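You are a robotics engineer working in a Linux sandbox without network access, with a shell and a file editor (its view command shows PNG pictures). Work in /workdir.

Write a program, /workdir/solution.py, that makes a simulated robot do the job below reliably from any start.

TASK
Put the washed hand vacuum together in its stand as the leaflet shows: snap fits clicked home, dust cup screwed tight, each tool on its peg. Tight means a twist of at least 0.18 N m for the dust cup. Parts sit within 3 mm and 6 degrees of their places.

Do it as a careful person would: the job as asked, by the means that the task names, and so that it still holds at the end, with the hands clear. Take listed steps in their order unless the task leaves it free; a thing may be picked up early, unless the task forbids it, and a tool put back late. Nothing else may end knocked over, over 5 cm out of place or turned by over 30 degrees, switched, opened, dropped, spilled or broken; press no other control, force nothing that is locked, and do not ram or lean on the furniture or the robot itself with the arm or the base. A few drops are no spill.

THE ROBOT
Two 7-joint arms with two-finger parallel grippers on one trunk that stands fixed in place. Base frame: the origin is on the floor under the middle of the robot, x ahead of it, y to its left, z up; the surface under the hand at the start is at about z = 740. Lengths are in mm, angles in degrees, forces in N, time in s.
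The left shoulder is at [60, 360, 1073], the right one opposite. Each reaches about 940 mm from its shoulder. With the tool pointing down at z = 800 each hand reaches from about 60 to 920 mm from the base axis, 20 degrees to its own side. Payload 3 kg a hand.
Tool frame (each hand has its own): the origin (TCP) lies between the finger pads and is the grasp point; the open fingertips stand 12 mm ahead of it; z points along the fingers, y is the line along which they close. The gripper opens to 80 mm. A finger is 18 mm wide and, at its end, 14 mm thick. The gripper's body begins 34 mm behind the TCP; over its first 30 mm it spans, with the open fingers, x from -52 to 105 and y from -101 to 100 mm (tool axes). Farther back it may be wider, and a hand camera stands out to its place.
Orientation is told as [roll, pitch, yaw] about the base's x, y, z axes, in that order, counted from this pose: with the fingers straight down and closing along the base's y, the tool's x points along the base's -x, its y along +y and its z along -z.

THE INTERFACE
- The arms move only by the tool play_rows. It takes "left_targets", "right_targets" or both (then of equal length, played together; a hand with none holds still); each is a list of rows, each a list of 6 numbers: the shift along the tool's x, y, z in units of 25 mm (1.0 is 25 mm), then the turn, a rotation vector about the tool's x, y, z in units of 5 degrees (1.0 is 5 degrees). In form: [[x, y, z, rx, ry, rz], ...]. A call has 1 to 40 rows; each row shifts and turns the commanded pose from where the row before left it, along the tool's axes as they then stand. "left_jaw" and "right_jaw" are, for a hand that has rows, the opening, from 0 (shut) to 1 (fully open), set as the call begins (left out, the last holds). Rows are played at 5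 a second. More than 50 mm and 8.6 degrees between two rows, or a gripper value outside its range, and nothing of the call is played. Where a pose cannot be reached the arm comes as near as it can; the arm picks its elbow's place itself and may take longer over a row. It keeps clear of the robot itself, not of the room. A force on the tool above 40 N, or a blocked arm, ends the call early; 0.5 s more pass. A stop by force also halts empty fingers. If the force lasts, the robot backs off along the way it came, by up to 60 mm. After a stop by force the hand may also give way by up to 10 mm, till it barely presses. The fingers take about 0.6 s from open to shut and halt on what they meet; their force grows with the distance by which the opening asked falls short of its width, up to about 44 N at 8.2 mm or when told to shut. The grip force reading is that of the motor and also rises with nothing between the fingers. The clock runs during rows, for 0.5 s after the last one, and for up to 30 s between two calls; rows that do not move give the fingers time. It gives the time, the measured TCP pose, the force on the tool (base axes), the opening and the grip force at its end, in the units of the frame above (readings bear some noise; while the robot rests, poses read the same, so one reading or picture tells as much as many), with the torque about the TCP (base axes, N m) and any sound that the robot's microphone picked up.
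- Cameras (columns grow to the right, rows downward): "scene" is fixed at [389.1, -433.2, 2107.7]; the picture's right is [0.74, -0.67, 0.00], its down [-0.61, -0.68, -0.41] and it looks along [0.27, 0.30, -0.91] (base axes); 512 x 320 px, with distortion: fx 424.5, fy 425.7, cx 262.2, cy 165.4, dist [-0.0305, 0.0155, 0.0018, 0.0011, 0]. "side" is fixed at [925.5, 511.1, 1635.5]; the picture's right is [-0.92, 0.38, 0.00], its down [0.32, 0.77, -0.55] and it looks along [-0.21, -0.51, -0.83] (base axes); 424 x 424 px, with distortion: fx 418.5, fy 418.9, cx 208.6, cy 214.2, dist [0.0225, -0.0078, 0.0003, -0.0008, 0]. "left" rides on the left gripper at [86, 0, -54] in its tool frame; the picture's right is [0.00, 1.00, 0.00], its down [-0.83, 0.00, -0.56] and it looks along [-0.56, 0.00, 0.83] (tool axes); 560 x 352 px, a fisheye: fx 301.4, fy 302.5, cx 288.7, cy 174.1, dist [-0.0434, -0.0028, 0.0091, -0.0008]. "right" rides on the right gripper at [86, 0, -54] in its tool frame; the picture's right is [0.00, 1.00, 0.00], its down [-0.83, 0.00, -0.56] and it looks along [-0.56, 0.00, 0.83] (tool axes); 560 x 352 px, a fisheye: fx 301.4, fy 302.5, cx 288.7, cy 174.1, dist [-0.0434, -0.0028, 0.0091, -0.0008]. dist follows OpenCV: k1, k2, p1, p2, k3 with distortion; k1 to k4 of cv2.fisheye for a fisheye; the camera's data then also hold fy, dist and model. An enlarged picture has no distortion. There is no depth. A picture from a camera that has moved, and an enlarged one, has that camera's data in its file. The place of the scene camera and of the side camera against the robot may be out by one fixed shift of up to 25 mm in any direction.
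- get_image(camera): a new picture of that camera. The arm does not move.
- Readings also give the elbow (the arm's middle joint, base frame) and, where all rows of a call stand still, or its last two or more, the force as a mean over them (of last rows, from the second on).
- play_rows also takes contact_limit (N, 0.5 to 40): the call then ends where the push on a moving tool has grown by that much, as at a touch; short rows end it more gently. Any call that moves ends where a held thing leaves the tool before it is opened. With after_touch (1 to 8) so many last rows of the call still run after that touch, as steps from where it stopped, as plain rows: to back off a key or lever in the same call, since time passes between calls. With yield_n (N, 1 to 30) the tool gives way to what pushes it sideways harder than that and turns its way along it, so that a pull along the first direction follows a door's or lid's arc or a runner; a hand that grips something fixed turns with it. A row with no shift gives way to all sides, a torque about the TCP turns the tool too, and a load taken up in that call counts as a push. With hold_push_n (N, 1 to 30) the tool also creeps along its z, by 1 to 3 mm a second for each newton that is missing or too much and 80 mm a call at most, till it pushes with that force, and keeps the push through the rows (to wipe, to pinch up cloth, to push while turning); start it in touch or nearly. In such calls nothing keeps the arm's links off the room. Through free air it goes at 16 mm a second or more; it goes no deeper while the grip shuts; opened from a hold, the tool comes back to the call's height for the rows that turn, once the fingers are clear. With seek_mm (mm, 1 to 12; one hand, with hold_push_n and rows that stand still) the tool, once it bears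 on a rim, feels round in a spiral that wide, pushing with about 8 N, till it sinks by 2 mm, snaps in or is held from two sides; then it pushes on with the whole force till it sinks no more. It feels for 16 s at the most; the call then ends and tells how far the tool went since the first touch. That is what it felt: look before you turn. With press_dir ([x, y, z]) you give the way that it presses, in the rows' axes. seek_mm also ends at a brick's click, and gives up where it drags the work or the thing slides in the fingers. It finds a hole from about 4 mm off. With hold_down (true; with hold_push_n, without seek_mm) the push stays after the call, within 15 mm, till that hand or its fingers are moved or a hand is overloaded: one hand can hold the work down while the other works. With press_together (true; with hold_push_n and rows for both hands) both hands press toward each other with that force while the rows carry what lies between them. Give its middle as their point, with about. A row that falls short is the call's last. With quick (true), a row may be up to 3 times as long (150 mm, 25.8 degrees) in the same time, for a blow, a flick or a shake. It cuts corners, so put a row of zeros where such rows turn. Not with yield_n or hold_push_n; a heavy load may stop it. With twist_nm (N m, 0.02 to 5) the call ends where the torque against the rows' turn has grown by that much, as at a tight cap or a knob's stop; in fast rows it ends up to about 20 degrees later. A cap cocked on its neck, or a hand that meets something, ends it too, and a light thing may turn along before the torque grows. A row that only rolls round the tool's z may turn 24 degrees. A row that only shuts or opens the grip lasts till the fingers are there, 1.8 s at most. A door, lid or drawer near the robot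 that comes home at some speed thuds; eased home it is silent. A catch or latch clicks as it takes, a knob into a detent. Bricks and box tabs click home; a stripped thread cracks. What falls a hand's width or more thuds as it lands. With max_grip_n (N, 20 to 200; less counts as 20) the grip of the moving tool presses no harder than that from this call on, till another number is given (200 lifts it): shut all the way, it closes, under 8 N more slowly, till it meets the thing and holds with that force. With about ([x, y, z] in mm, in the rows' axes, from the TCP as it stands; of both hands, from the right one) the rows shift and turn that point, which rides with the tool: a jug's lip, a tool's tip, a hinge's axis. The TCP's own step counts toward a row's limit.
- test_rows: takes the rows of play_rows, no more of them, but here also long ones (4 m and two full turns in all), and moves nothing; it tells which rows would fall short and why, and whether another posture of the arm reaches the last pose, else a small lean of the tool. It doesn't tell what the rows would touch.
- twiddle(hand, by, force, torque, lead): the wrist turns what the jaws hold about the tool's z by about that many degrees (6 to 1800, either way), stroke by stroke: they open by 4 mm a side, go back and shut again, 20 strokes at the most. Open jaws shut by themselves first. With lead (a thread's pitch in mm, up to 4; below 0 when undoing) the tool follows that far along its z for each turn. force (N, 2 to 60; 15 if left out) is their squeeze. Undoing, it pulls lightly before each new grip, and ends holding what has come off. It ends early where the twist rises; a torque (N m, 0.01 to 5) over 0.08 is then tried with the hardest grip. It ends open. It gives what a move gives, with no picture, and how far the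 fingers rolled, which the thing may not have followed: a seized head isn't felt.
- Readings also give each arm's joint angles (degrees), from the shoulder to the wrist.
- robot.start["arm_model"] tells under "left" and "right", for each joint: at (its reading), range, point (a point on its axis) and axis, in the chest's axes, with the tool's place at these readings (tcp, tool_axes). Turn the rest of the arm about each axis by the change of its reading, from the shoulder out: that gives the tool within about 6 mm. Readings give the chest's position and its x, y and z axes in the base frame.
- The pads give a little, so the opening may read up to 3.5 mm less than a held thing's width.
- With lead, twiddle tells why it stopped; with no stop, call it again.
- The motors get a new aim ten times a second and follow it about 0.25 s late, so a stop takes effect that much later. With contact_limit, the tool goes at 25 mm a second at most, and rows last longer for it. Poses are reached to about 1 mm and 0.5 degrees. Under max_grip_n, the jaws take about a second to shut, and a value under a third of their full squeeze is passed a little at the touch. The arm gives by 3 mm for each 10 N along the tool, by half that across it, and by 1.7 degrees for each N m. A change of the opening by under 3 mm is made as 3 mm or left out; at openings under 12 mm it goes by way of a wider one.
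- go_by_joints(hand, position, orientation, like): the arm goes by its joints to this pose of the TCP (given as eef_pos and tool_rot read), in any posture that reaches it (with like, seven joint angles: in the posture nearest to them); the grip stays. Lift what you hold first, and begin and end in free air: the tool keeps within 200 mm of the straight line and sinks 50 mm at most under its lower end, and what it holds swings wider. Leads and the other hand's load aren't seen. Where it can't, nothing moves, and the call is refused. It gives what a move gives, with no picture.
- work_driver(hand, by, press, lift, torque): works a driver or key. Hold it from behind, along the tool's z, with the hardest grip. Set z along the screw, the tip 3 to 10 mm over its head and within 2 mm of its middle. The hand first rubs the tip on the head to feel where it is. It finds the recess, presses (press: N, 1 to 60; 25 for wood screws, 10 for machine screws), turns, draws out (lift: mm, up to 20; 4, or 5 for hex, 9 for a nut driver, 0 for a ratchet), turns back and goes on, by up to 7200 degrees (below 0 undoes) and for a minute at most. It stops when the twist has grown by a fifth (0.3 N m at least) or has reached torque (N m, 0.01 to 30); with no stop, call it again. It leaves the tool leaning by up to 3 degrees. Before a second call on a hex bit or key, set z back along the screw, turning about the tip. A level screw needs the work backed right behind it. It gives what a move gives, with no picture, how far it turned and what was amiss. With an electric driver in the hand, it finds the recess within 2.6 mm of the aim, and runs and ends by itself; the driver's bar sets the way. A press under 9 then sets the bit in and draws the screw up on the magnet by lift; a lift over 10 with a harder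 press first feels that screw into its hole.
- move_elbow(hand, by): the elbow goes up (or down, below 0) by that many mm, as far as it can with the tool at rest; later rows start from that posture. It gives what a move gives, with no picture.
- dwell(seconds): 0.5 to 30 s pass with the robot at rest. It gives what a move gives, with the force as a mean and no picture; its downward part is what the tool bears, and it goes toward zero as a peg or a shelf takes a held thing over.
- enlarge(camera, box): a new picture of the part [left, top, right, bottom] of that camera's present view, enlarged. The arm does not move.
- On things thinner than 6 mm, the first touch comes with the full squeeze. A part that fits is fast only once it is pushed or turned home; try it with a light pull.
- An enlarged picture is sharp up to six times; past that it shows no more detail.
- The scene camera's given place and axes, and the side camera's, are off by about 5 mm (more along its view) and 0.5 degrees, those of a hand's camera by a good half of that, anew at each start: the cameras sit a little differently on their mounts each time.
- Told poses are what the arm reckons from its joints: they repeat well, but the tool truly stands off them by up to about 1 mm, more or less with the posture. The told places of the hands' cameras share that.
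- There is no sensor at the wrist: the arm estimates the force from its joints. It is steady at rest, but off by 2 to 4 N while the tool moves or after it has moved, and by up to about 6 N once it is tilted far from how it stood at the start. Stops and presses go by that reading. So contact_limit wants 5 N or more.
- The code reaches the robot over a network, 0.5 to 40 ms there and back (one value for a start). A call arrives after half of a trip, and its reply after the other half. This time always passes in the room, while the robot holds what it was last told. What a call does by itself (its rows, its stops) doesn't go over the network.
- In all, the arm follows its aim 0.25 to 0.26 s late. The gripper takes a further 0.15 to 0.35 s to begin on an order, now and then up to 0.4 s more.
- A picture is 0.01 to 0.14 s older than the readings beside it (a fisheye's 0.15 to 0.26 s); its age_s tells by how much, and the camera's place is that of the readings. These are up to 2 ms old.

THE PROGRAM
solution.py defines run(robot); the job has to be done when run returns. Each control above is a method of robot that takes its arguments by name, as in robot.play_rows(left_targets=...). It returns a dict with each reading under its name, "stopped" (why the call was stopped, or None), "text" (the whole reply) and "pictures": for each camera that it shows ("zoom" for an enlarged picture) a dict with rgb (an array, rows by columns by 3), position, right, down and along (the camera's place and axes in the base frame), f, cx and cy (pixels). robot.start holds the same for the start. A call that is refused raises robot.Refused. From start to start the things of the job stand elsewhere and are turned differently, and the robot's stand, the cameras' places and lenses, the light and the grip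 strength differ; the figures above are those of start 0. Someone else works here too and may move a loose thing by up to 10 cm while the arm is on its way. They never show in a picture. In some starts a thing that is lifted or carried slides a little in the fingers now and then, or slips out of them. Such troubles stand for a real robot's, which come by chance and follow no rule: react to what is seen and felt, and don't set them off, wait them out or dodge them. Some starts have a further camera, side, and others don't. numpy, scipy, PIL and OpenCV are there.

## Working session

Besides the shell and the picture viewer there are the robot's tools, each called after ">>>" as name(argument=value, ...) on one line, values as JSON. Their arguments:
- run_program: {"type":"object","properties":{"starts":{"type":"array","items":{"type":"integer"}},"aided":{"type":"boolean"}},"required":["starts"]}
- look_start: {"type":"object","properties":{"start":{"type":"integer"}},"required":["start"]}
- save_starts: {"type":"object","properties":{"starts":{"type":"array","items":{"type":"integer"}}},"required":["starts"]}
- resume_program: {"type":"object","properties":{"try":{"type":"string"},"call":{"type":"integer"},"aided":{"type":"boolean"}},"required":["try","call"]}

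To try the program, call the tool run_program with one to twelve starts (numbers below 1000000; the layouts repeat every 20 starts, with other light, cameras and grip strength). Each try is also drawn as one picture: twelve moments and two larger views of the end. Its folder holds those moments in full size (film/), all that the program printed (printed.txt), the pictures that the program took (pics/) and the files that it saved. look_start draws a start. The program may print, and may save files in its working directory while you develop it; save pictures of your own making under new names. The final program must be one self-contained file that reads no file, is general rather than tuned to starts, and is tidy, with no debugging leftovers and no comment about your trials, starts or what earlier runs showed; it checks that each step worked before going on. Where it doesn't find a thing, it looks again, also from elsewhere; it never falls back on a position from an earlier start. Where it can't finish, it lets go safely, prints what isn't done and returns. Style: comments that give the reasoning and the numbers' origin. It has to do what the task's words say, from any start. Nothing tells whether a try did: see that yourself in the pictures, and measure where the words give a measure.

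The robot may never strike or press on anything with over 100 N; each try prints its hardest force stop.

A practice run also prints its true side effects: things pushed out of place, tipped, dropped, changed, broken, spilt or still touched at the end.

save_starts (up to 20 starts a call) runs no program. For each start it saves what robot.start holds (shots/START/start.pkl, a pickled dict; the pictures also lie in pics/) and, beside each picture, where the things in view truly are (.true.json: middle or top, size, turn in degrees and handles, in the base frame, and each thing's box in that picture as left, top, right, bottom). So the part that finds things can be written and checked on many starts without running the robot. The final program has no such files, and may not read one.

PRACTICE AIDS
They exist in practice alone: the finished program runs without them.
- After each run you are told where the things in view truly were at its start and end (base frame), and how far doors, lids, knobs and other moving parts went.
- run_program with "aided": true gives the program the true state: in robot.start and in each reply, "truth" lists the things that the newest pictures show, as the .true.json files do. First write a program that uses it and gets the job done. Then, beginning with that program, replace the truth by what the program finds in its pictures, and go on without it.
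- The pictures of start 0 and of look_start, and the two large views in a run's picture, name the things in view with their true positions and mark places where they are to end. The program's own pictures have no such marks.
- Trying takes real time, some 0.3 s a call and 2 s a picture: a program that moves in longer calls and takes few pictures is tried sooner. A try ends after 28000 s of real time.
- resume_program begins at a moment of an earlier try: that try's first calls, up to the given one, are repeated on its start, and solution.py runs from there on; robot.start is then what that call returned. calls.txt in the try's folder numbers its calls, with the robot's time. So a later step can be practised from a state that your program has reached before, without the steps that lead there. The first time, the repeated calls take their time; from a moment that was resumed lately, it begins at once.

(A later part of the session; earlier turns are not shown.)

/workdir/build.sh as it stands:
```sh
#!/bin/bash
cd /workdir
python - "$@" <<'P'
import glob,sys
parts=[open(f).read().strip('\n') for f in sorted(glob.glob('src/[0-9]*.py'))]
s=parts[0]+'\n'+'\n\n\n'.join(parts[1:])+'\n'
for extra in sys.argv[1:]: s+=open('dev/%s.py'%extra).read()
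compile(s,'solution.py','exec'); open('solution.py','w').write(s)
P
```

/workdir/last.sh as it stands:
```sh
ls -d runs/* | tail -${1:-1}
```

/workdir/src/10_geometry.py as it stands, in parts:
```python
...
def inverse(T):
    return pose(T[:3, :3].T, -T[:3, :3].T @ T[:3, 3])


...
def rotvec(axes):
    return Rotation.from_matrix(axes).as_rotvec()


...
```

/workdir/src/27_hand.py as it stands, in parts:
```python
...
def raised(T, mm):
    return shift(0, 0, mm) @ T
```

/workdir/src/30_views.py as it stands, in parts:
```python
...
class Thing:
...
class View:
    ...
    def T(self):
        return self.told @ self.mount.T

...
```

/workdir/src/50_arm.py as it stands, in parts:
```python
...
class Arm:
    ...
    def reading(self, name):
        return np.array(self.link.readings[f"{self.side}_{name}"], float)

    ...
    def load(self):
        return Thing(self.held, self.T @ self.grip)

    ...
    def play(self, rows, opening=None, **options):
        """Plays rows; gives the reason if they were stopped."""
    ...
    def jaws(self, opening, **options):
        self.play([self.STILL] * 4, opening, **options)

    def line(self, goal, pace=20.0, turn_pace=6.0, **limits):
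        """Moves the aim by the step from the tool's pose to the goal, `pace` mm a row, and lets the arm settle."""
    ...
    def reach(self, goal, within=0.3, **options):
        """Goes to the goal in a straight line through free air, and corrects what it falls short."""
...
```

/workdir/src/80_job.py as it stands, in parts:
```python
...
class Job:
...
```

```bash
cd /workdir; d=$(./last.sh); grep -v '^[0-9]* go_b' $d/log.txt | cut -c1-190 | sed -n 151,330p | grep -v '   map' | awk '{ if ($2=="play" && $4=="n4" && prev=="n4") {c++; if (c>1) next} else c=0; prev=($2=="play")?$4:""; print}' | head -130
```

```text
159 play l n4 [678.3, -35.2, 961.5] [-0.1, 0.2, -30.4] F [-0.6, -0.3, 1.1] Tz 0.12 w 48.8 0.3 
   fit 23 ring share 0.88 at [678.2, -34.9, 958.4] tilt 0.2 moved [0.0, 0.1, 0.2] 0.1 deg | truth [678.0, -35.0, 957.0] 0 err [0.2, 0.1, 1.4]
   fit 24 motor share 0.69 at [678.8, -35.0, 859.6] tilt 0.1 moved [0.5, -0.0, 0.3] 0.0 deg | truth [678.0, -35.0, 859.0] 0 err [0.8, 0.0, 0.6]
161 play l n6 [678.8, -35.0, 912.5] [0.0, 0.2, -29.9] F [-0.5, 0.8, 1.6] Tz 0.0 w 48.8 0.3 
162 play l n4 [679.2, -35.8, 912.5] [0.0, 0.2, -30.4] F [-0.8, 1.1, 1.4] Tz -0.03 w 48.8 0.1 
163 play l n4 [678.6, -34.9, 911.4] [0.0, 0.2, -30.4] F [-0.2, 1.2, 1.7] Tz 0.0 w 48.8 0.2 
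   fit 25 ring share 0.87 at [678.9, -35.3, 909.3] tilt 0.4 moved [-0.2, -0.2, -0.0] 0.1 deg | truth [679.0, -36.0, 908.0] 1 err [-0.1, 0.7, 1.3]
   fit 26 motor share 0.74 at [678.5, -34.8, 859.9] tilt 0.1 moved [-0.3, 0.1, 0.3] 0.0 deg | truth [678.0, -35.0, 859.0] 0 err [0.5, 0.2, 0.9]
166 play l n4 [678.6, -34.9, 909.8] [-0.5, 0.4, -30.4] F [-0.3, 0.2, 1.8] Tz 0.01 w 48.8 0.4 
167 play l n4 [678.8, -34.5, 909.6] [0.0, 0.2, -30.4] F [-0.4, 0.1, 2.1] Tz 0.13 w 48.8 0.3 
170 play l n17 [678.8, -34.9, 889.6] [-0.3, 0.3, -30.3] F [-0.2, 0.0, 2.5] Tz 0.19 w 48.8 0.0 
171 play l n4 [678.8, -34.9, 889.5] [-0.3, 0.4, -30.3] F [-0.3, 0.1, 2.6] Tz 0.19 w 55.8 0.0 
172 play l n7 [679.0, -35.1, 961.8] [-0.3, 0.3, -30.3] F [-1.0, 0.7, 1.6] Tz -0.07 w 55.8 0.1 
>> sits_home left ring cpu 30
   fit 27 ring share 0.88 at [678.5, -34.8, 877.0] tilt 0.3 moved [0.0, 0.0, 0.7] 0.3 deg | truth [679.0, -35.0, 876.0] 0 err [-0.5, 0.2, 1.0]
<< sits_home True
>> install filter cpu 30
>> take filter cost 3.2 rise 130 48 grasp [6.0, 0.0, 24.0, -1.0, 0.0, -0.0] cpu 32
174 play l n4 [679.0, -35.1, 961.8] [-0.3, 0.3, -30.3] F [-1.0, 0.5, 1.7] Tz -0.07 w 34.8 0.1 
177 play l n4 [738.9, 166.9, 894.3] [0.1, 0.1, 75.4] F [0.0, -0.4, 0.7] Tz -0.02 w 34.8 0.0 
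   fit 28 filter share 0.79 at [742.5, 170.9, 759.5] tilt 89.9 moved [2.1, -0.4, 0.8] 0.7 deg | truth [743.0, 171.0, 759.0] 90 err [-0.5, -0.1, 0.5]
179 play l n8 [741.5, 167.5, 797.7] [0.5, -0.2, 75.9] F [0.3, 0.9, 0.4] Tz -0.03 w 34.8 0.1 
   fit 29 filter share 0.81 at [742.6, 170.5, 759.4] tilt 89.9 moved [0.2, -0.3, -0.1] 0.0 deg | truth [743.0, 171.0, 759.0] 90 err [-0.4, -0.5, 0.4]
   fit 30 filter share 0.78 at [742.6, 171.0, 759.1] tilt 90.1 moved [-0.0, 0.4, -0.3] 0.2 deg | truth [743.0, 171.0, 759.0] 90 err [-0.4, -0.0, 0.1]
181 play l n10 [742.2, 166.7, 764.5] [0.7, 0.0, 75.5] F [-0.9, 0.9, 0.9] Tz 0.04 w 34.8 0.1 
182 play l n4 [742.2, 166.6, 765.6] [0.7, 0.0, 75.5] F [-0.6, 0.8, 0.4] Tz 0.02 w 34.8 0.0 
183 play l n4 [741.5, 167.9, 765.1] [0.7, 0.0, 76.0] F [-0.3, 0.7, -0.1] Tz -0.03 w 34.8 0.0 
186 play l n10 [741.7, 166.4, 778.9] [1.1, -0.3, 76.0] F [-0.4, -0.3, -0.1] Tz -0.03 w 23.6 29.6 
187 play l n9 [741.2, 165.9, 895.0] [1.1, -0.3, 76.0] F [-1.7, 0.0, 1.1] Tz 0.07 w 23.6 30.0 
   fit 31 filter share 0.76 at [741.9, 170.2, 888.7] tilt 89.9 moved [-0.2, 0.4, -0.3] 0.5 deg | truth [742.0, 170.0, 888.0] 90 err [-0.1, 0.2, 0.7]
<< take True
>> insert left cpu 32
192 play l n4 [680.6, -29.0, 961.3] [6.0, 89.2, 80.7] F [-2.7, -2.1, 2.5] Tz 0.18 w 23.6 30.1 
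193 play l n6 [693.5, 19.8, 961.7] [40.9, 89.4, 115.6] F [-2.9, -1.8, 1.0] Tz 0.31 w 23.6 30.1 
   fit 32 filter share 0.76 at [691.9, 13.7, 957.1] tilt 0.4 moved [0.3, -0.1, -0.2] 0.1 deg | truth [692.0, 13.0, 957.0] 0 err [-0.1, 0.7, 0.1]
   fit 33 motor share 0.95 at [679.1, -33.8, 859.8] tilt 0.1 moved [0.6, 1.1, -0.0] 0.0 deg | truth [678.0, -35.0, 859.0] 0 err [1.1, 1.2, 0.8]
195 play l n6 [680.9, -27.7, 960.5] [16.5, 90.0, 91.2] F [-3.5, -1.7, 1.9] Tz 0.43 w 23.6 29.5 
196 play l n5 [680.3, -27.5, 931.4] [3.8, 89.2, 78.5] F [-2.4, -1.9, 1.6] Tz 0.43 w 23.6 30.0 
197 play l n4 [680.2, -27.5, 932.0] [3.3, 89.7, 78.3] F [-2.6, -2.4, 0.9] Tz 0.3 w 23.6 29.9 
198 play l n4 [681.8, -27.8, 930.8] [3.3, 89.6, 77.8] F [-3.4, -2.1, 1.0] Tz 0.44 w 23.6 30.0 
   fit 34 filter share 0.72 at [678.6, -33.8, 927.5] tilt 0.1 moved [-0.1, -0.1, 0.0] 0.1 deg | truth [678.0, -35.0, 927.0] 0 err [0.6, 1.2, 0.5]
201 play l n4 [680.3, -27.6, 928.6] [2.8, 89.6, 77.8] F [-2.8, -2.5, 1.5] Tz 0.41 w 23.6 29.6 
202 play l n4 [681.2, -27.9, 928.2] [2.9, 89.6, 77.4] F [-2.7, -2.4, 2.0] Tz 0.34 w 23.6 29.6 
205 play l n14 [680.4, -27.1, 914.1] [28.9, 89.3, 103.9] F [-2.3, -2.7, 4.9] Tz 0.44 w 23.6 30.3 
>> press left snap cpu 33
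206 play l n4 [680.5, -27.6, 913.9] [25.8, 89.4, 100.8] F [-2.8, -2.1, 9.1] Tz 0.44 w 23.6 30.3 
207 play l n4 [680.7, -27.5, 913.7] [22.6, 89.7, 97.5] F [-3.7, -2.3, 15.3] Tz 0.46 w 23.6 29.5 
211 play l n6 [680.0, -27.5, 959.7] [20.2, 89.5, 94.7] F [-2.2, -2.8, 1.9] Tz 0.34 w 32.7 0.1 
>> sits_home left filter cpu 33
   fit 35 filter share 0.69 at [678.7, -33.6, 907.8] tilt 0.6 moved [-0.4, 0.1, -1.0] 0.6 deg | truth [678.0, -34.0, 908.0] 0 err [0.7, 0.4, -0.2]
<< sits_home True
>> install foam cpu 33
>> take foam cost 0.1 rise 130 72 grasp [0.0, 0.0, 36.0, 0.0, 0.0, -1.0] cpu 33
213 play l n4 [680.0, -27.5, 959.7] [20.9, 89.5, 95.4] F [-2.2, -2.7, 1.9] Tz 0.34 w 42.7 0.1 
217 play l n4 [580.3, 253.4, 911.7] [-0.1, 0.1, -14.9] F [-1.5, -0.4, 1.0] Tz 0.18 w 42.7 0.0 
   fit 36 foam share 0.87 at [580.6, 254.8, 764.6] tilt 0.0 moved [0.3, 0.2, 0.0] 0.0 deg | truth [580.0, 255.0, 764.0] 0 err [0.6, -0.2, 0.6]
220 play l n8 [580.4, 255.5, 814.6] [0.3, -0.2, -15.4] F [0.8, 0.0, 2.4] Tz 0.22 w 42.7 0.1 
   fit 37 foam share 0.04 at [580.5, 254.7, 764.6] tilt 0.0 moved [-0.1, -0.1, 0.0] 0.0 deg | truth [595.0, 189.0, 764.0] 0 err [-14.5, 65.7, 0.6]
!! TROUBLE in take the foam isn't where it was
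!! TROUBLE in install the foam isn't where it was
>> recover cpu 34
222 play r n4 [420.0, -419.8, 1060.4] [-0.2, 0.2, 0.1] F [-0.4, -1.4, -1.6] Tz -0.1 w 80.0 0.1 
223 play l n4 [580.4, 255.5, 814.6] [0.3, -0.2, -15.4] F [0.8, -0.1, 2.3] Tz 0.22 w 52.7 0.0 
224 play l n7 [580.6, 254.9, 886.2] [0.3, -0.2, -15.4] F [-1.3, 0.1, 0.7] Tz 0.19 w 52.7 0.1 
>> survey cpu 34
227 play l n4 [420.0, 420.1, 1060.3] [0.0, 0.0, -0.1] F [0.9, 0.8, 0.5] Tz -0.03 w 52.7 0.1 
230 play l n4 [699.7, 450.5, 1020.7] [0.0, 0.3, -90.2] F [-0.9, 1.5, 0.9] Tz 0.14 w 52.7 0.1 
>> install foam cpu 51
>> take foam cost 0.1 rise 130 72 grasp [0.0, 0.0, 36.0, 0.0, 0.0, -1.0] cpu 51
278 play l n4 [419.5, 419.4, 1059.7] [0.2, 0.1, -0.1] F [-0.9, -0.1, 1.8] Tz 0.14 w 42.7 0.1 
281 play l n4 [594.8, 187.5, 911.1] [-0.1, 0.1, -15.1] F [-0.2, 0.0, 2.1] Tz 0.17 w 42.7 0.2 
   fit 38 foam share 0.87 at [595.2, 190.0, 763.8] tilt 0.0 moved [0.4, 0.8, 0.0] 0.0 deg | truth [595.0, 189.0, 764.0] 0 err [0.2, 1.0, -0.2]
284 play l n8 [594.7, 189.6, 813.5] [-0.1, 0.2, -15.1] F [-0.8, -0.9, 1.9] Tz 0.3 w 42.7 0.0 
   fit 39 foam share 0.90 at [595.1, 190.1, 763.9] tilt 0.0 moved [-0.1, 0.1, 0.1] 0.0 deg | truth [595.0, 189.0, 764.0] 0 err [0.1, 1.1, -0.1]
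   fit 40 foam share 0.88 at [595.1, 190.0, 764.0] tilt 0.0 moved [0.0, -0.0, 0.0] 0.0 deg | truth [595.0, 189.0, 764.0] 0 err [0.1, 1.0, -0.0]
286 play l n10 [595.5, 190.4, 782.3] [-0.1, 0.2, -15.1] F [-0.2, -0.3, 0.6] Tz 0.02 w 42.7 0.0 
287 play l n4 [594.8, 189.7, 781.7] [0.0, -0.6, -15.1] F [-0.5, 0.3, 0.2] Tz 0.04 w 42.7 0.0 
288 play l n4 [595.1, 190.4, 782.2] [-0.1, 0.2, -15.1] F [-0.4, 0.3, 0.0] Tz -0.02 w 42.7 0.1 
291 play l n10 [595.1, 190.4, 795.2] [0.2, 0.0, -14.7] F [-0.3, 0.6, -0.5] Tz -0.04 w 31.8 0.0 
292 play l n9 [595.4, 190.7, 912.4] [0.2, 0.0, -14.7] F [-1.1, 0.4, 1.6] Tz -0.01 w 31.8 0.1 
   fit 41 foam share 0.30 at [595.7, 192.1, 892.4] tilt 1.9 moved [0.3, 1.4, -2.0] 2.1 deg | truth [595.0, 190.0, 764.0] 0 err [0.7, 2.1, 128.4]
<< take True
>> insert left cpu 52
296 play l n4 [676.8, -36.3, 998.0] [2.1, -0.7, -30.2] F [0.2, 0.0, 1.5] Tz -0.05 w 31.8 0.0 
   fit 42 foam share 0.27 at [678.5, -34.8, 978.3] tilt 0.5 moved [0.5, -0.2, 0.2] 0.5 deg | truth [595.0, 190.0, 764.0] 0 err [83.5, -224.8, 214.3]
   fit 43 filter share 0.71 at [678.4, -33.8, 908.0] tilt 0.6 moved [0.5, 0.7, 0.0] 0.0 deg | truth [678.0, -34.0, 908.0] 0 err [0.4, 0.2, 0.0]
298 play l n5 [676.5, -35.0, 970.8] [1.7, -0.4, -30.2] F [-0.4, -0.6, 1.1] Tz 0.18 w 31.8 0.0 
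299 play l n4 [677.1, -35.8, 971.9] [1.9, 0.0, -30.2] F [-0.4, -0.4, 0.5] Tz 0.14 w 31.8 0.1 
300 play l n4 [676.4, -34.8, 972.0] [2.3, -0.2, -29.7] F [0.4, -0.4, 1.1] Tz 0.05 w 31.8 0.0 
   fit 44 foam share 0.30 at [678.5, -34.2, 952.1] tilt 0.7 moved [-0.3, 0.1, -0.1] 0.5 deg | truth [595.0, 190.0, 764.0] 0 err [83.5, -224.2, 188.1]
   fit 45 filter share 0.65 at [678.5, -33.6, 908.1] tilt 0.6 moved [0.1, 0.2, 0.0] 0.0 deg | truth [678.0, -34.0, 908.0] 0 err [0.5, 0.4, 0.1]
303 play l n4 [677.0, -35.2, 968.6] [2.1, -0.6, -30.2] F [0.7, 0.6, 2.1] Tz 0.07 w 31.8 0.1 
304 play l n4 [677.0, -35.2, 968.6] [1.9, -1.1, -30.2] F [1.0, 1.0, 1.7] Tz 0.08 w 31.8 0.1 
307 play l n32 [677.5, -36.7, 925.6] [2.1, -0.6, -30.3] F [0.1, 0.9, 1.5] Tz 0.08 w 31.8 0.1 
308 play l n4 [677.5, -36.7, 925.6] [2.1, -0.6, -30.3] F [0.3, 0.9, 1.4] Tz 0.08 w 39.8 0.1 
309 play l n7 [677.0, -36.5, 997.3] [2.1, -0.6, -30.3] F [0.6, -1.8, 1.4] Tz 0.05 w 39.8 0.0 
>> sits_home left foam cpu 52
   fit 46 foam share 0.30 at [678.7, -33.3, 904.0] tilt 3.4 moved [0.2, 0.3, -2.0] 3.4 deg | truth [595.0, 190.0, 764.0] 0 err [83.7, -223.3, 140.0]
<< sits_home False
>> tamp foam cpu 52
314 play l n4 [420.3, 420.6, 1060.3] [-0.4, 0.1, -0.1] F [-0.7, -1.1, 1.7] Tz -0.03 w 39.8 0.1 
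315 play r n4 [419.8, -419.8, 1059.1] [-0.1, -0.1, -0.1] F [0.9, -0.5, 0.1] Tz -0.07 w 27.4 0.1 
321 play r n8 [678.7, -33.3, 935.5] [0.0, -0.1, 29.8] F [-0.3, -1.2, 1.9] Tz -0.09 w 27.4 0.1 
>> press right snap cpu 53
322 play r n4 [678.7, -33.2, 932.1] [0.0, -0.1, 29.8] F [-1.9, -1.4, 0.9] Tz -0.1 w 27.4 0.0 
323 play r n4 [678.8, -33.2, 932.1] [0.0, -0.1, 29.8] F [-1.8, -1.6, 0.9] Tz -0.1 w 27.4 0.0 
324 play r n5 [678.8, -33.3, 959.7] [0.0, -0.1, 29.8] F [-0.9, -0.1, 0.6] Tz 0.02 w 27.4 0.1 
325 play r n4 [678.8, -33.3, 959.7] [0.0, -0.1, 30.3] F [-1.5, -0.4, -0.2] Tz 0.03 w 40.4 0.1 
>> sits_home right foam cpu 53
   fit 47 foam share 0.33 at [678.5, -33.6, 905.1] tilt 1.2 moved [0.0, 0.0, -1.0] 1.2 deg | truth [595.0, 190.0, 764.0] 0 err [83.5, -223.6, 141.1]
<< sits_home True
>> install strainer cpu 53
>> take strainer cost 0.2 rise 130 72 grasp [0.0, 0.0, 40.0, 0.0, 0.0, -1.0] cpu 53
330 play r n4 [419.9, -419.5, 1060.1] [0.0, 0.0, 0.2] F [-0.6, -0.8, 1.2] Tz -0.05 w 40.4 0.1 
331 play l n4 [419.9, 420.9, 1059.7] [-0.4, 0.1, -0.1] F [-0.4, 0.6, 1.7] Tz 0.09 w 48.8 0.1 
   fit 48 strainer share 0.74 at [741.0, 94.2, 768.1] tilt 0.1 moved [0.3, 0.9, 0.1] 0.0 deg | truth [741.0, 94.0, 768.0] 0 err [0.0, 0.2, 0.1]
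337 play l n8 [740.9, 94.2, 817.0] [0.3, -0.2, -30.3] F [-1.2, 0.0, 1.2] Tz -0.02 w 48.8 0.2 
   fit 49 strainer share 0.77 at [740.4, 94.6, 768.5] tilt 0.1 moved [-0.7, 0.3, 0.4] 0.1 deg | truth [741.0, 94.0, 768.0] 0 err [-0.6, 0.6, 0.5]
   fit 50 strainer share 0.75 at [740.6, 94.4, 768.6] tilt 0.1 moved [0.3, -0.1, 0.0] 0.0 deg | truth [741.0, 94.0, 768.0] 0 err [-0.4, 0.4, 0.6]
339 play l n10 [740.6, 94.2, 786.4] [-0.3, -0.4, -29.9] F [-0.5, 0.3, 2.3] Tz -0.03 w 48.8 0.2 
340 play l n4 [740.5, 94.6, 786.3] [0.0, 0.1, -29.9] F [-0.8, 0.0, 1.6] Tz -0.03 w 48.8 0.2 
341 play l n4 [740.5, 94.6, 786.3] [0.0, 0.1, -29.9] F [-1.0, 0.2, 1.7] Tz -0.03 w 48.8 0.1 
344 play l n10 [740.7, 94.5, 799.6] [0.3, -0.1, -30.3] F [-1.3, 1.0, 0.5] Tz 0.07 w 38.4 29.5 
345 play l n9 [740.7, 94.5, 916.5] [0.3, -0.1, -30.3] F [0.8, 0.2, 1.4] Tz 0.17 w 38.4 30.5 
   fit 51 strainer share 0.88 at [740.0, 95.4, 898.6] tilt 0.2 moved [-0.8, 0.8, -0.4] 0.2 deg | truth [740.0, 95.0, 898.0] 0 err [-0.0, 0.4, 0.6]
<< take True
>> insert left cpu 53
```

```bash
cd /workdir; d=$(./last.sh); grep -E '^(289|290|291) ' $d/log.txt; grep -E '^(29[01]) ' $d/calls.txt | cut -c1-300; grep -v '^[0-9]* go_b' $d/log.txt | cut -c1-230 | sed -n '/^345 /,/>> survey/p' | head -90
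```

```text
289 play l n4 [595.6, 189.6, 782.1] [0.2, -0.1, -14.7] F [-0.4, 0.4, 0.3] Tz -0.01 w 42.7 0.1 
290 play l n4 [595.3, 190.3, 782.2] [0.2, -0.1, -14.7] F [0.0, 0.2, 0.3] Tz 0.01 w 29.1 1.5 
291 play l n10 [595.1, 190.4, 795.2] [0.2, 0.0, -14.7] F [-0.3, 0.6, -0.5] Tz -0.04 w 31.8 0.0 
290 479.1 s play_rows
291 481.6 s play_rows
345 play l n9 [740.7, 94.5, 916.5] [0.3, -0.1, -30.3] F [0.8, 0.2, 1.4] Tz 0.17 w 38.4 30.5 
   fit 51 strainer share 0.88 at [740.0, 95.4, 898.6] tilt 0.2 moved [-0.8, 0.8, -0.4] 0.2 deg | truth [740.0, 95.0, 898.0] 0 err [-0.0, 0.4, 0.6]
<< take True
>> insert left cpu 53
348 play l n4 [679.1, -34.8, 1000.2] [0.4, 0.3, -30.2] F [-1.0, -0.5, 0.9] Tz 0.06 w 38.4 30.0 
   fit 52 strainer share 0.86 at [678.1, -33.6, 982.8] tilt 0.4 moved [-0.1, 0.2, 0.5] 0.2 deg | truth [679.0, -35.0, 982.0] 0 err [-0.9, 1.4, 0.8]
   fit 53 foam share 0.33 at [696.9, -43.1, 906.6] tilt 1.1 moved [18.4, -9.5, 0.6] 0.0 deg | truth [595.0, 190.0, 764.0] 0 err [101.9, -233.1, 142.6]
350 play l n5 [697.7, -43.8, 1001.1] [0.1, -0.3, -30.2] F [-1.0, -0.2, 1.3] Tz 0.02 w 38.4 29.9 
351 play l n5 [697.9, -44.6, 974.9] [0.3, 0.2, -29.7] F [1.0, 0.0, 2.5] Tz -0.03 w 38.4 30.5 
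352 play l n4 [697.9, -44.7, 974.9] [0.3, 0.2, -30.2] F [0.7, -0.5, 2.6] Tz 0.02 w 38.4 30.0 
353 play l n4 [697.2, -43.6, 973.5] [0.1, -0.2, -30.2] F [0.7, -0.6, 2.5] Tz 0.03 w 38.4 29.6 
354 play l n4 [697.7, -44.5, 974.5] [0.6, -0.5, -30.2] F [0.3, -0.5, 1.8] Tz 0.04 w 38.4 30.1 
   fit 54 strainer share 0.90 at [696.8, -43.4, 957.1] tilt 0.5 moved [-0.2, 0.0, 0.0] 0.0 deg | truth [697.0, -44.0, 957.0] 0 err [-0.2, 0.6, 0.1]
   fit 55 foam share 0.48 at [697.1, -44.6, 906.7] tilt 1.1 moved [0.2, -1.4, 0.1] 0.0 deg | truth [595.0, 190.0, 764.0] 0 err [102.1, -234.6, 142.7]
356 play l n4 [698.4, -45.5, 972.1] [0.3, 0.2, -30.2] F [0.1, -0.3, 2.0] Tz -0.08 w 38.4 30.1 
357 play l n4 [698.4, -45.5, 971.0] [0.3, 0.2, -30.2] F [0.1, -0.3, 2.1] Tz -0.09 w 38.4 30.3 
358 play l n4 [697.6, -46.0, 972.1] [0.1, -0.3, -29.7] F [0.4, 0.3, 1.9] Tz -0.03 w 38.4 29.7 
359 play l n4 [698.4, -45.6, 971.2] [0.8, 0.0, -30.2] F [0.3, 0.7, 1.5] Tz -0.05 w 38.4 30.2 
360 play l n32 [698.9, -46.3, 968.2] [0.6, -0.2, -30.2] F [-0.3, 0.6, 1.7] Tz -0.04 w 38.4 29.7 stopped in row 7 (left hand): the force on the tool changed by as much as was asked; the commanded pose now li
361 play l n5 [698.7, -45.5, 973.2] [0.6, -0.2, -30.2] F [-0.6, 0.3, 0.8] Tz -0.02 w 38.4 30.3 
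362 play l n4 [697.6, -45.9, 975.0] [0.2, 0.0, -30.2] F [-0.1, 0.3, 0.6] Tz -0.09 w 38.4 29.7 
363 play l n4 [698.3, -45.4, 974.1] [0.2, 0.0, -30.2] F [-0.6, 0.3, 0.9] Tz 0.04 w 38.4 30.4 
364 play l n4 [698.5, -45.6, 974.9] [0.6, -0.2, -30.2] F [-0.3, 0.7, 0.2] Tz 0.03 w 38.4 30.4 
365 play l n4 [697.7, -45.9, 974.7] [0.2, 0.0, -30.2] F [-0.2, -0.2, 0.4] Tz 0.03 w 38.4 29.5 
   fit 56 strainer share 0.90 at [696.2, -44.5, 957.5] tilt 2.0 moved [-0.4, 0.3, 0.1] 1.9 deg | truth [697.0, -46.0, 957.0] 2 err [-0.8, 1.5, 0.5]
   fit 57 foam share 0.48 at [696.7, -44.3, 906.7] tilt 1.1 moved [-0.4, 0.2, 0.0] 0.0 deg | truth [595.0, 190.0, 764.0] 0 err [101.7, -234.3, 142.7]
367 play l n4 [697.8, -45.5, 971.4] [0.2, -2.0, -29.8] F [-0.5, -0.5, 1.5] Tz 0.13 w 38.4 30.0 
368 play l n4 [697.8, -45.5, 971.4] [0.2, -2.0, -30.3] F [-0.5, -0.9, 1.4] Tz 0.19 w 38.4 29.7 
369 play l n4 [697.2, -44.8, 971.7] [0.2, -2.0, -30.3] F [-0.3, -0.6, 1.6] Tz 0.18 w 38.4 29.8 
370 play l n4 [697.8, -45.9, 971.5] [0.4, -1.5, -29.8] F [-0.1, -0.3, 1.1] Tz 0.18 w 38.4 29.3 
371 play l n32 [698.0, -45.9, 967.5] [0.3, -1.7, -29.8] F [0.3, 0.2, 1.3] Tz 0.15 w 38.3 29.7 stopped in row 8 (left hand): the force on the tool changed by as much as was asked; the commanded pose now li
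372 play l n6 [697.6, -45.4, 974.2] [0.3, -1.7, -29.8] F [0.8, -0.7, 0.7] Tz 0.13 w 38.3 30.1 
373 play l n4 [697.8, -46.3, 973.9] [0.5, -2.4, -30.3] F [0.5, -0.2, 1.3] Tz -0.02 w 38.3 29.2 
374 play l n4 [698.1, -44.9, 974.9] [0.3, -1.7, -30.3] F [-0.3, -0.7, 1.7] Tz 0.02 w 38.3 30.3 
375 play l n4 [697.3, -45.5, 974.2] [0.2, -2.0, -29.9] F [0.0, -0.9, 1.8] Tz 0.08 w 38.3 30.2 
376 play l n4 [697.3, -45.5, 974.3] [0.2, -2.0, -29.9] F [-0.1, -0.8, 1.8] Tz 0.08 w 38.3 29.4 
   fit 58 strainer share 0.90 at [695.5, -44.1, 956.9] tilt 3.0 moved [-0.8, 0.3, -0.1] 3.0 deg | truth [696.0, -45.0, 957.0] 3 err [-0.5, 0.9, -0.1]
   fit 59 foam share 0.51 at [697.5, -45.0, 906.8] tilt 1.1 moved [0.9, -0.7, 0.1] 0.0 deg | truth [595.0, 190.0, 764.0] 0 err [102.5, -235.0, 142.8]
378 play l n4 [700.0, -45.5, 972.1] [0.2, -5.0, -30.3] F [0.1, -0.9, 1.1] Tz 0.15 w 38.3 29.6 
379 play l n4 [700.0, -45.5, 972.1] [0.2, -5.0, -30.3] F [0.1, -0.9, 1.2] Tz 0.15 w 38.3 29.8 
380 play l n4 [699.7, -46.4, 971.4] [0.2, -5.0, -30.3] F [0.3, -1.0, 0.8] Tz 0.2 w 38.3 29.6 
381 play l n4 [700.0, -46.1, 972.1] [-0.3, -4.8, -29.7] F [-0.3, -1.0, 0.8] Tz 0.21 w 38.3 30.1 
382 play l n33 [700.6, -46.7, 967.6] [-0.3, -4.7, -29.7] F [-0.2, -1.0, 1.9] Tz 0.08 w 38.3 29.7 stopped in row 8 (left hand): the force on the tool changed by as much as was asked; the commanded pose now li
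383 play l n6 [700.2, -45.6, 973.4] [-0.3, -4.8, -29.7] F [0.3, -0.6, 0.5] Tz 0.08 w 38.3 29.4 
384 play l n4 [698.9, -46.3, 975.6] [0.2, -5.0, -30.3] F [-0.2, -0.4, 0.7] Tz 0.13 w 38.3 29.8 
385 play l n4 [698.2, -45.6, 974.0] [0.2, -5.0, -30.3] F [0.3, -0.6, 1.4] Tz 0.14 w 38.3 29.9 
386 play l n4 [698.8, -46.3, 975.0] [0.2, -5.0, -30.3] F [0.1, -0.7, 1.3] Tz 0.17 w 38.3 29.6 
387 play l n4 [698.2, -45.4, 974.9] [0.2, -5.0, -29.8] F [-0.2, -0.9, 1.7] Tz 0.14 w 38.3 29.4 
   fit 60 strainer share 0.91 at [697.2, -44.2, 957.8] tilt 2.4 moved [-0.1, 0.3, 0.3] 2.4 deg | truth [698.0, -45.0, 957.0] 3 err [-0.8, 0.8, 0.8]
   fit 61 foam share 0.41 at [698.9, -45.4, 906.9] tilt 1.1 moved [1.4, -0.4, 0.1] 0.0 deg | truth [595.0, 190.0, 764.0] 0 err [103.9, -235.4, 142.9]
389 play l n4 [698.3, -46.1, 971.5] [-0.1, -7.3, -30.2] F [-0.8, 0.0, 2.7] Tz -0.11 w 38.3 29.9 
390 play l n4 [698.3, -46.1, 971.4] [-0.1, -7.3, -30.2] F [-0.7, -0.1, 2.6] Tz -0.1 w 38.3 29.7 
391 play l n4 [697.9, -45.1, 971.8] [-0.2, -7.6, -29.9] F [0.1, -0.3, 2.3] Tz -0.05 w 38.3 29.6 
392 play l n4 [697.9, -45.2, 971.7] [-0.2, -7.6, -29.9] F [0.1, -0.2, 2.2] Tz -0.05 w 38.3 29.6 
393 play l n33 [698.7, -46.1, 968.2] [-0.2, -7.3, -30.4] F [0.1, -0.3, 2.3] Tz 0.05 w 38.3 29.8 stopped in row 8 (left hand): the force on the tool changed by as much as was asked; the commanded pose now li
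394 play l n5 [698.4, -45.3, 973.7] [-0.2, -7.3, -30.4] F [0.0, 0.2, 1.7] Tz 0.02 w 38.3 29.8 
395 play l n4 [699.4, -46.5, 974.3] [-0.2, -7.3, -29.9] F [-0.2, 0.6, 2.0] Tz -0.01 w 38.3 29.5 
396 play l n4 [699.5, -46.5, 974.3] [-0.2, -7.3, -29.9] F [-0.2, 0.5, 2.1] Tz -0.01 w 38.3 29.2 
397 play l n4 [699.1, -45.4, 975.5] [-0.2, -7.3, -30.4] F [0.0, 0.6, 1.8] Tz 0.04 w 38.3 29.0 
398 play l n4 [699.6, -46.2, 974.1] [-0.2, -7.3, -29.9] F [-0.5, 0.7, 2.2] Tz -0.01 w 38.3 29.7 
   fit 62 strainer share 0.91 at [698.8, -45.1, 956.8] tilt 0.7 moved [-0.3, 0.3, -0.1] 0.7 deg | truth [699.0, -46.0, 956.0] 1 err [-0.2, 0.9, 0.8]
   fit 63 foam share 0.42 at [699.7, -46.2, 907.0] tilt 1.1 moved [0.8, -0.7, 0.1] 0.0 deg | truth [595.0, 190.0, 764.0] 0 err [104.7, -236.2, 143.0]
400 play l n4 [700.9, -48.4, 971.8] [0.0, -8.0, -29.9] F [-0.3, 1.1, 2.9] Tz 0.13 w 38.3 30.1 
401 play l n4 [701.4, -48.9, 972.0] [-0.6, -8.2, -30.3] F [-0.3, 1.4, 2.7] Tz 0.12 w 38.3 29.2 
402 play l n4 [701.0, -48.3, 971.9] [-0.4, -7.8, -29.8] F [0.3, 0.9, 2.3] Tz 0.14 w 38.3 29.6 
403 play l n4 [701.0, -48.4, 971.9] [0.0, -8.0, -30.4] F [0.0, 1.0, 2.3] Tz 0.15 w 38.3 29.8 
404 play l n33 [701.2, -48.1, 967.6] [-0.1, -8.1, -30.3] F [0.2, 0.5, 2.1] Tz 0.09 w 38.2 29.2 stopped in row 8 (left hand): the force on the tool changed by as much as was asked; the commanded pose now li
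405 play l n6 [701.1, -47.7, 974.3] [-0.1, -8.1, -30.3] F [-0.1, 0.5, 1.5] Tz -0.01 w 38.2 29.4 
406 play l n4 [700.8, -47.1, 975.0] [-0.5, -7.9, -29.8] F [0.2, 0.1, 1.2] Tz 0.0 w 38.2 29.9 
407 play l n4 [699.8, -47.5, 974.8] [-0.1, -8.1, -30.3] F [0.3, 0.3, 1.4] Tz 0.04 w 38.2 29.0 
408 play l n4 [700.7, -46.9, 973.8] [-0.5, -7.9, -29.8] F [0.5, -0.2, 1.4] Tz 0.03 w 38.2 29.3 
409 play l n4 [700.3, -47.3, 975.3] [-0.1, -8.1, -30.3] F [0.3, -0.2, 1.7] Tz 0.09 w 38.2 29.9 
   fit 64 strainer share 0.92 at [699.4, -46.1, 957.9] tilt 1.7 moved [-0.3, 0.2, -0.1] 1.7 deg | truth [700.0, -47.0, 958.0] 2 err [-0.6, 0.9, -0.1]
   fit 65 foam share 0.42 at [699.7, -46.0, 907.0] tilt 1.1 moved [0.0, 0.2, 0.0] 0.0 deg | truth [595.0, 190.0, 764.0] 0 err [104.7, -236.0, 143.0]
411 play l n4 [700.1, -46.0, 972.5] [-0.9, -9.7, -29.7] F [0.8, -0.9, 1.5] Tz 0.02 w 38.2 29.1 
412 play l n4 [700.0, -45.8, 971.3] [-0.4, -9.9, -30.3] F [0.9, -0.5, 1.2] Tz 0.05 w 38.2 30.0 
413 play l n4 [700.9, -45.1, 972.3] [-0.4, -9.9, -29.8] F [0.8, -1.0, 1.3] Tz 0.09 w 38.2 29.0 
414 play l n4 [700.3, -45.6, 971.3] [-0.7, -9.3, -30.2] F [0.5, -0.2, 1.6] Tz 0.24 w 38.2 29.8 
415 play l n32 [700.9, -45.7, 968.0] [-0.7, -9.2, -30.2] F [0.1, -0.1, 2.1] Tz 0.21 w 38.2 29.3 stopped in row 7 (left hand): the force on the tool changed by as much as was asked; the commanded pose now li
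416 play l n5 [700.3, -45.6, 973.5] [-0.7, -9.2, -30.2] F [-0.4, -0.1, 1.6] Tz 0.13 w 38.2 29.6 
417 play l n4 [700.1, -46.7, 974.8] [-0.4, -9.9, -29.8] F [-0.1, 0.5, 2.1] Tz 0.11 w 38.2 28.8 
418 play l n4 [700.8, -46.9, 975.4] [-0.4, -9.9, -29.8] F [-0.4, -0.1, 2.1] Tz 0.15 w 38.2 29.5 
419 play l n4 [700.8, -46.9, 975.4] [-0.4, -9.9, -30.3] F [-0.4, -0.1, 2.2] Tz 0.19 w 38.2 29.3 
420 play l n4 [699.6, -46.8, 974.7] [-0.7, -9.2, -30.2] F [-0.5, 0.4, 2.4] Tz 0.2 w 38.2 29.8 
   fit 66 strainer share 0.91 at [698.6, -45.7, 957.3] tilt 0.9 moved [-0.3, 0.2, -0.1] 0.4 deg | truth [699.0, -47.0, 957.0] 1 err [-0.4, 1.3, 0.3]
   fit 67 foam share 0.41 at [700.7, -46.6, 907.1] tilt 1.1 moved [1.0, -0.6, 0.1] 0.0 deg | truth [595.0, 190.0, 764.0] 0 err [105.7, -236.6, 143.1]
422 play l n4 [700.8, -48.8, 971.9] [-0.6, -10.2, -29.9] F [-0.4, 0.6, 2.5] Tz 0.15 w 38.2 29.1 
423 play l n32 [701.1, -49.4, 968.0] [-0.6, -10.2, -29.9] F [-0.4, 0.6, 2.7] Tz 0.06 w 38.2 28.9 stopped in row 8 (left hand): the force on the tool changed by as much as was asked; the commanded pose now li
424 play l n6 [701.2, -49.0, 973.7] [-0.6, -10.2, -29.9] F [0.1, 0.6, 1.3] Tz 0.05 w 38.2 29.4 
425 play l n4 [701.2, -47.5, 974.9] [-0.6, -10.2, -29.9] F [-0.3, 0.0, 1.9] Tz 0.05 w 38.2 29.3 
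```

```bash
cd /workdir; cat > dev/exp.py <<'E'

def run(robot):
    job=Job(robot); arm=job.arms[0]
    def st(tag): print(tag,arm.opening,arm.reading('grip_force'),arm.T[2,3])
    def foam():
        r=robot.get_image(camera='left'); return [t['centre'] for t in r['truth'] if 'foam' in t['name']]
    T0=arm.T
    for ask in (31,30.7,30,29,27,24):
        arm.jaws(43); arm.reach(T0,within=1)
        arm.jaws(ask); st('ask %s'%ask)
        arm.play([Arm.STILL]*5); st('  wait')
        s=arm.line(raised(arm.T,6),pace=2); st('  up6 %s'%s)
        s=arm.line(raised(arm.T,10),pace=2); st('  up16 %s'%s); print('  ',foam())
        arm.line(T0,pace=2)
    arm.jaws(43); arm.line(raised(arm.T,150))
    for name,row in (('y',[0,.15/25,0,0,0,0]),('x',[.15/25,0,0,0,0,0]),('z',[0,0,.15/25,0,0,0]),('rz',[0,0,0,0,0,.1/5])):
        T0=arm.T; out=[]
        for k in range(30):
            arm.play([[v*(1 if k<15 else -1) for v in row]]+[Arm.STILL]*3)
            D=inverse(T0)@arm.T; out.append(np.r_[D[:3,3],np.degrees(rotvec(D[:3,:3]))])
        print(name)
        for o in np.array(out).T: print('   ',' '.join('%4.1f'%v for v in o))
E
./build.sh exp
```

```text
(no output)
```

>>> resume_program(try="025_start9", call=289, aided=true)

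```text
start 9: the program crashed; ended at 477 s after 0 calls; force stops 0; side effects: none; picture: runs/026_start9/film.png
truly, at the start (base frame, mm): battery pack middle [753.0, 224.0, 780.0], turned -95.0 degrees; sealing ring middle [660.0, 132.0, 760.0], turned -95.0 degrees; foam sleeve middle [580.0, 255.0, 764.0], turned 1.0 degrees; mesh strainer middle [741.0, 94.0, 768.0], turned -128.0 degrees; extension tube middle [630.0, -443.0, 796.0], turned -173.0 degrees; crevice nozzle middle [605.0, -345.0, 788.0], turned -176.0 degrees; dusting brush middle [576.0, -460.0, 772.0], turned 41.0 degrees; mattress nozzle middle [679.0, -407.0, 775.0], turned -30.0 degrees; motor unit middle [669.0, 232.0, 787.0], turned -95.0 degrees; pleated filter middle [740.0, 171.0, 758.0], turned -101.0 degrees; dust cup middle [746.0, -368.0, 782.0], turned -87.0 degrees; nose cone middle [767.0, -435.0, 765.0], turned -81.0 degrees; vacuum parts tray middle [664.0, 182.0, 751.0], turned -95.0 degrees; nozzle tray middle [664.0, -423.0, 745.0], turned -87.0 degrees; vacuum stand middle [678.0, -130.0, 763.0], turned -90.0 degrees
truly, at the end (base frame, mm): battery pack middle [678.0, -34.0, 794.0], turned -94.0 degrees; sealing ring middle [678.0, -34.0, 876.0], turned -96.0 degrees; foam sleeve middle [595.0, 189.0, 764.0], turned -2.0 degrees; mesh strainer middle [741.0, 94.0, 768.0], turned -128.0 degrees; extension tube middle [630.0, -443.0, 796.0], turned -173.0 degrees; crevice nozzle middle [605.0, -345.0, 788.0], turned -176.0 degrees; dusting brush middle [576.0, -460.0, 772.0], turned 41.0 degrees; mattress nozzle middle [679.0, -407.0, 775.0], turned -30.0 degrees; motor unit middle [678.0, -34.0, 859.0], turned -110.0 degrees; pleated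 filter middle [678.0, -34.0, 908.0], turned 64.0 degrees; dust cup middle [746.0, -368.0, 782.0], turned -87.0 degrees; nose cone middle [767.0, -435.0, 765.0], turned -81.0 degrees; vacuum parts tray middle [664.0, 182.0, 751.0], turned -95.0 degrees; vacuum stand middle [678.0, -130.0, 763.0], turned -90.0 degrees; nozzle tray middle [664.0, -423.0, 745.0], turned -87.0 degrees
Traceback (most recent call last):
  File "solution.py", line 1706, in run
    job=Job(robot); arm=job.arms[0]
  File "solution.py", line 1322, in __init__
    self.arms = [Arm(self.link, side) for side in ("left", "right")]
                 ~~~^^^^^^^^^^^^^^^^^
  File "solution.py", line 836, in __init__
    self.first_view = View(start["pictures"][side], self.mount, self.T, self.opening)
                           ~~~~~~~~~~~~~~~~~^^^^^^
KeyError: 'left'
```

```bash
cd /workdir; cat > dev/resume.py <<'E'

import pickle as _pk2
def prep(robot,state=None):
    old=_pk2.load(open('/workdir/shots/9/start.pkl','rb'))
    st=dict(robot.start)
    for k in ('arm_model','chest axes','chest position'): st.setdefault(k,old[k])
    st['pictures']={h:robot.get_image(camera=h)['pictures'][h] for h in('left','right')}
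    robot.start=st
    job=Job(robot)
    if state:
        n,things,seated,mounts,tight=_pk2.load(open('/workdir/runs/'+state,'rb'))
        job.bench.things={k:Thing(*v) for k,v in things.items()}; job.bench.seated=list(seated); job.tight=tight
        for a,m in zip(job.arms,mounts): a.mount.T=m
    return job
E
sed -i 's/job=Job(robot); arm/job=prep(robot); arm/' dev/exp.py; ./build.sh resume exp
```

```text
(no output)
```

>>> resume_program(try="025_start9", call=289, aided=true)

```text
start 9: the program ran to its end; ended at 709 s after 166 calls; force stops 0; side effects: none; picture: runs/027_start9/film.png
truly, at the start (base frame, mm): battery pack middle [753.0, 224.0, 780.0], turned -95.0 degrees; sealing ring middle [660.0, 132.0, 760.0], turned -95.0 degrees; foam sleeve middle [580.0, 255.0, 764.0], turned 1.0 degrees; mesh strainer middle [741.0, 94.0, 768.0], turned -128.0 degrees; extension tube middle [630.0, -443.0, 796.0], turned -173.0 degrees; crevice nozzle middle [605.0, -345.0, 788.0], turned -176.0 degrees; dusting brush middle [576.0, -460.0, 772.0], turned 41.0 degrees; mattress nozzle middle [679.0, -407.0, 775.0], turned -30.0 degrees; motor unit middle [669.0, 232.0, 787.0], turned -95.0 degrees; pleated filter middle [740.0, 171.0, 758.0], turned -101.0 degrees; dust cup middle [746.0, -368.0, 782.0], turned -87.0 degrees; nose cone middle [767.0, -435.0, 765.0], turned -81.0 degrees; vacuum parts tray middle [664.0, 182.0, 751.0], turned -95.0 degrees; nozzle tray middle [664.0, -423.0, 745.0], turned -87.0 degrees; vacuum stand middle [678.0, -130.0, 763.0], turned -90.0 degrees
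truly, at the end (base frame, mm): battery pack middle [678.0, -34.0, 794.0], turned -94.0 degrees; sealing ring middle [678.0, -34.0, 876.0], turned -96.0 degrees; foam sleeve middle [593.0, 190.0, 764.0], turned 0.0 degrees; mesh strainer middle [741.0, 94.0, 768.0], turned -128.0 degrees; extension tube middle [630.0, -443.0, 796.0], turned -173.0 degrees; crevice nozzle middle [605.0, -345.0, 788.0], turned -176.0 degrees; dusting brush middle [576.0, -460.0, 772.0], turned 41.0 degrees; mattress nozzle middle [679.0, -407.0, 775.0], turned -30.0 degrees; motor unit middle [678.0, -34.0, 859.0], turned -110.0 degrees; pleated filter middle [678.0, -34.0, 908.0], turned 64.0 degrees; dust cup middle [746.0, -368.0, 782.0], turned -87.0 degrees; nose cone middle [767.0, -435.0, 765.0], turned -81.0 degrees; vacuum parts tray middle [664.0, 182.0, 751.0], turned -95.0 degrees; vacuum stand middle [678.0, -130.0, 763.0], turned -90.0 degrees; nozzle tray middle [664.0, -423.0, 745.0], turned -87.0 degrees
 -0.2 -0.4 -0.4 -0.4 -0.4 -0.4
     0.0  0.0  0.0  0.0  0.0  0.0  0.0  0.0  0.0 -0.3 -0.3 -0.3 -0.3 -0.3 -0.3 -0.3 -0.3 -0.3 -0.3 -0.4 -0.4 -0.4 -0.4 -0.4 -0.4 -0.4 -0.4 -0.4 -0.4 -0.4
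     0.0  0.0  0.0  0.0  0.0  0.0  0.0  0.0  0.0  0.0  0.0  0.0  0.0  0.0  0.0  0.0  0.0  0.0  0.0  0.0  0.0  0.0  0.0  0.0  0.0  0.0  0.0  0.0  0.0  0.0
     0.0  0.0  0.0  0.0  0.0  0.0  0.0  0.0  0.0  0.0  0.0  0.0  0.0  0.0  0.0  0.0  0.0  0.0  0.0  0.0  0.0  0.0  0.0  0.0  0.0  0.0  0.0  0.0  0.0  0.0
     0.0  0.0  0.0  0.0  0.0  0.0  0.0  0.0  0.0  0.0  0.0  0.0  0.0  0.0  0.0  0.0  0.0  0.0  0.0  0.0  0.0  0.0  0.0  0.0  0.0  0.0  0.0  0.0  0.0  0.0
z
     0.0  0.0  0.0  0.0  0.0  0.1  0.1  0.1  0.1  0.1  0.1  0.1  0.1  0.1  0.1  0.1  0.1  0.1  0.1  0.1  0.1  0.1  0.1  0.1  0.1  0.1  0.1 -0.1 -0.1 -0.1
     0.0  0.0  0.0  0.0  0.0 -0.1 -0.1 -0.1 -0.1 -0.1 -0.1 -0.1 -0.1 -0.1 -0.1 -0.1 -0.1 -0.1 -0.1 -0.1 -0.1 -0.1 -0.1 -0.1 -0.1 -0.1 -0.1 -0.1 -0.1 -0.1
     0.0  0.0  0.0  0.0  0.0  1.0  1.0  1.0  1.0  1.0  1.0  1.0  1.0  1.0  1.0  1.0  1.0  1.0  1.0  1.0  1.0  1.0  1.0  1.0  1.0  1.0  1.0  0.0  0.0  0.0
     0.0  0.0  0.0  0.0  0.0  0.0  0.0  0.0  0.0  0.0  0.0  0.0  0.0  0.0  0.0  0.0  0.0  0.0  0.0  0.0  0.0  0.0  0.0  0.0  0.0  0.0  0.0  0.0  0.0  0.0
     0.0  0.0  0.0  0.0  0.0  0.0  0.0  0.0  0.0  0.0  0.0  0.0  0.0  0.0  0.0  0.0  0.0  0.0  0.0  0.0  0.0  0.0  0.0  0.0  0.0  0.0  0.0  0.0  0.0  0.0
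     0.0  0.0  0.0  0.0  0.0  0.0  0.0  0.0  0.0  0.0  0.0  0.0  0.0  0.0  0.0  0.0  0.0  0.0  0.0  0.0  0.0  0.0  0.0  0.0  0.0  0.0  0.0  0.0  0.0  0.0
rz
     0.0  0.0  0.0  0.0  0.0  0.0  0.0  0.0  0.0  0.0  0.0  0.0  0.0  0.0  0.0 -0.0 -0.0  0.0  0.0  0.0  0.0  0.0  0.0  0.0  0.0  0.0 -0.0  0.0  0.0 -0.0
     0.0  0.0  0.0  0.0  0.0  0.0  0.0  0.0  0.0  0.0  0.0  0.0  0.0  0.0  0.0 -0.1 -0.1  0.0  0.0  0.0  0.0  0.0  0.0  0.0  0.0  0.0 -0.1  0.0 -0.0 -0.1
     0.0  0.0  0.0  0.0  0.0  0.0  0.0  0.0  0.0  0.0  0.0  0.0  0.0  0.0  0.0 -0.0 -0.0  0.0  0.0  0.0  0.0  0.0  0.0  0.0  0.0  0.0 -0.0  0.0  0.1  0.1
     0.0  0.0  0.0  0.0  0.0  0.0  0.0  0.0  0.0  0.0  0.0  0.0  0.0  0.0  0.0  0.0  0.0  0.0  0.0  0.0  0.0  0.0  0.0  0.0  0.0  0.0  0.0  0.0  0.0  0.0
     0.0  0.0  0.0 -0.0 -0.0 -0.0 -0.0 -0.0 -0.0 -0.0 -0.0 -0.0 -0.0 -0.0 -0.0 -0.0 -0.0 -0.0 -0.0 -0.0 -0.0 -0.0 -0.0 -0.0 -0.0 -0.0 -0.0 -0.0  0.0 -0.0
     0.0  0.0  0.0  0.5  0.5  0.5  0.5  0.5  1.0  1.0  1.0  1.0  1.0  1.5  1.5  1.5  1.5  1.5  1.0  1.0  1.0  1.0  1.0  0.5  0.5  0.5  0.6  0.5  0.0  0.1
```

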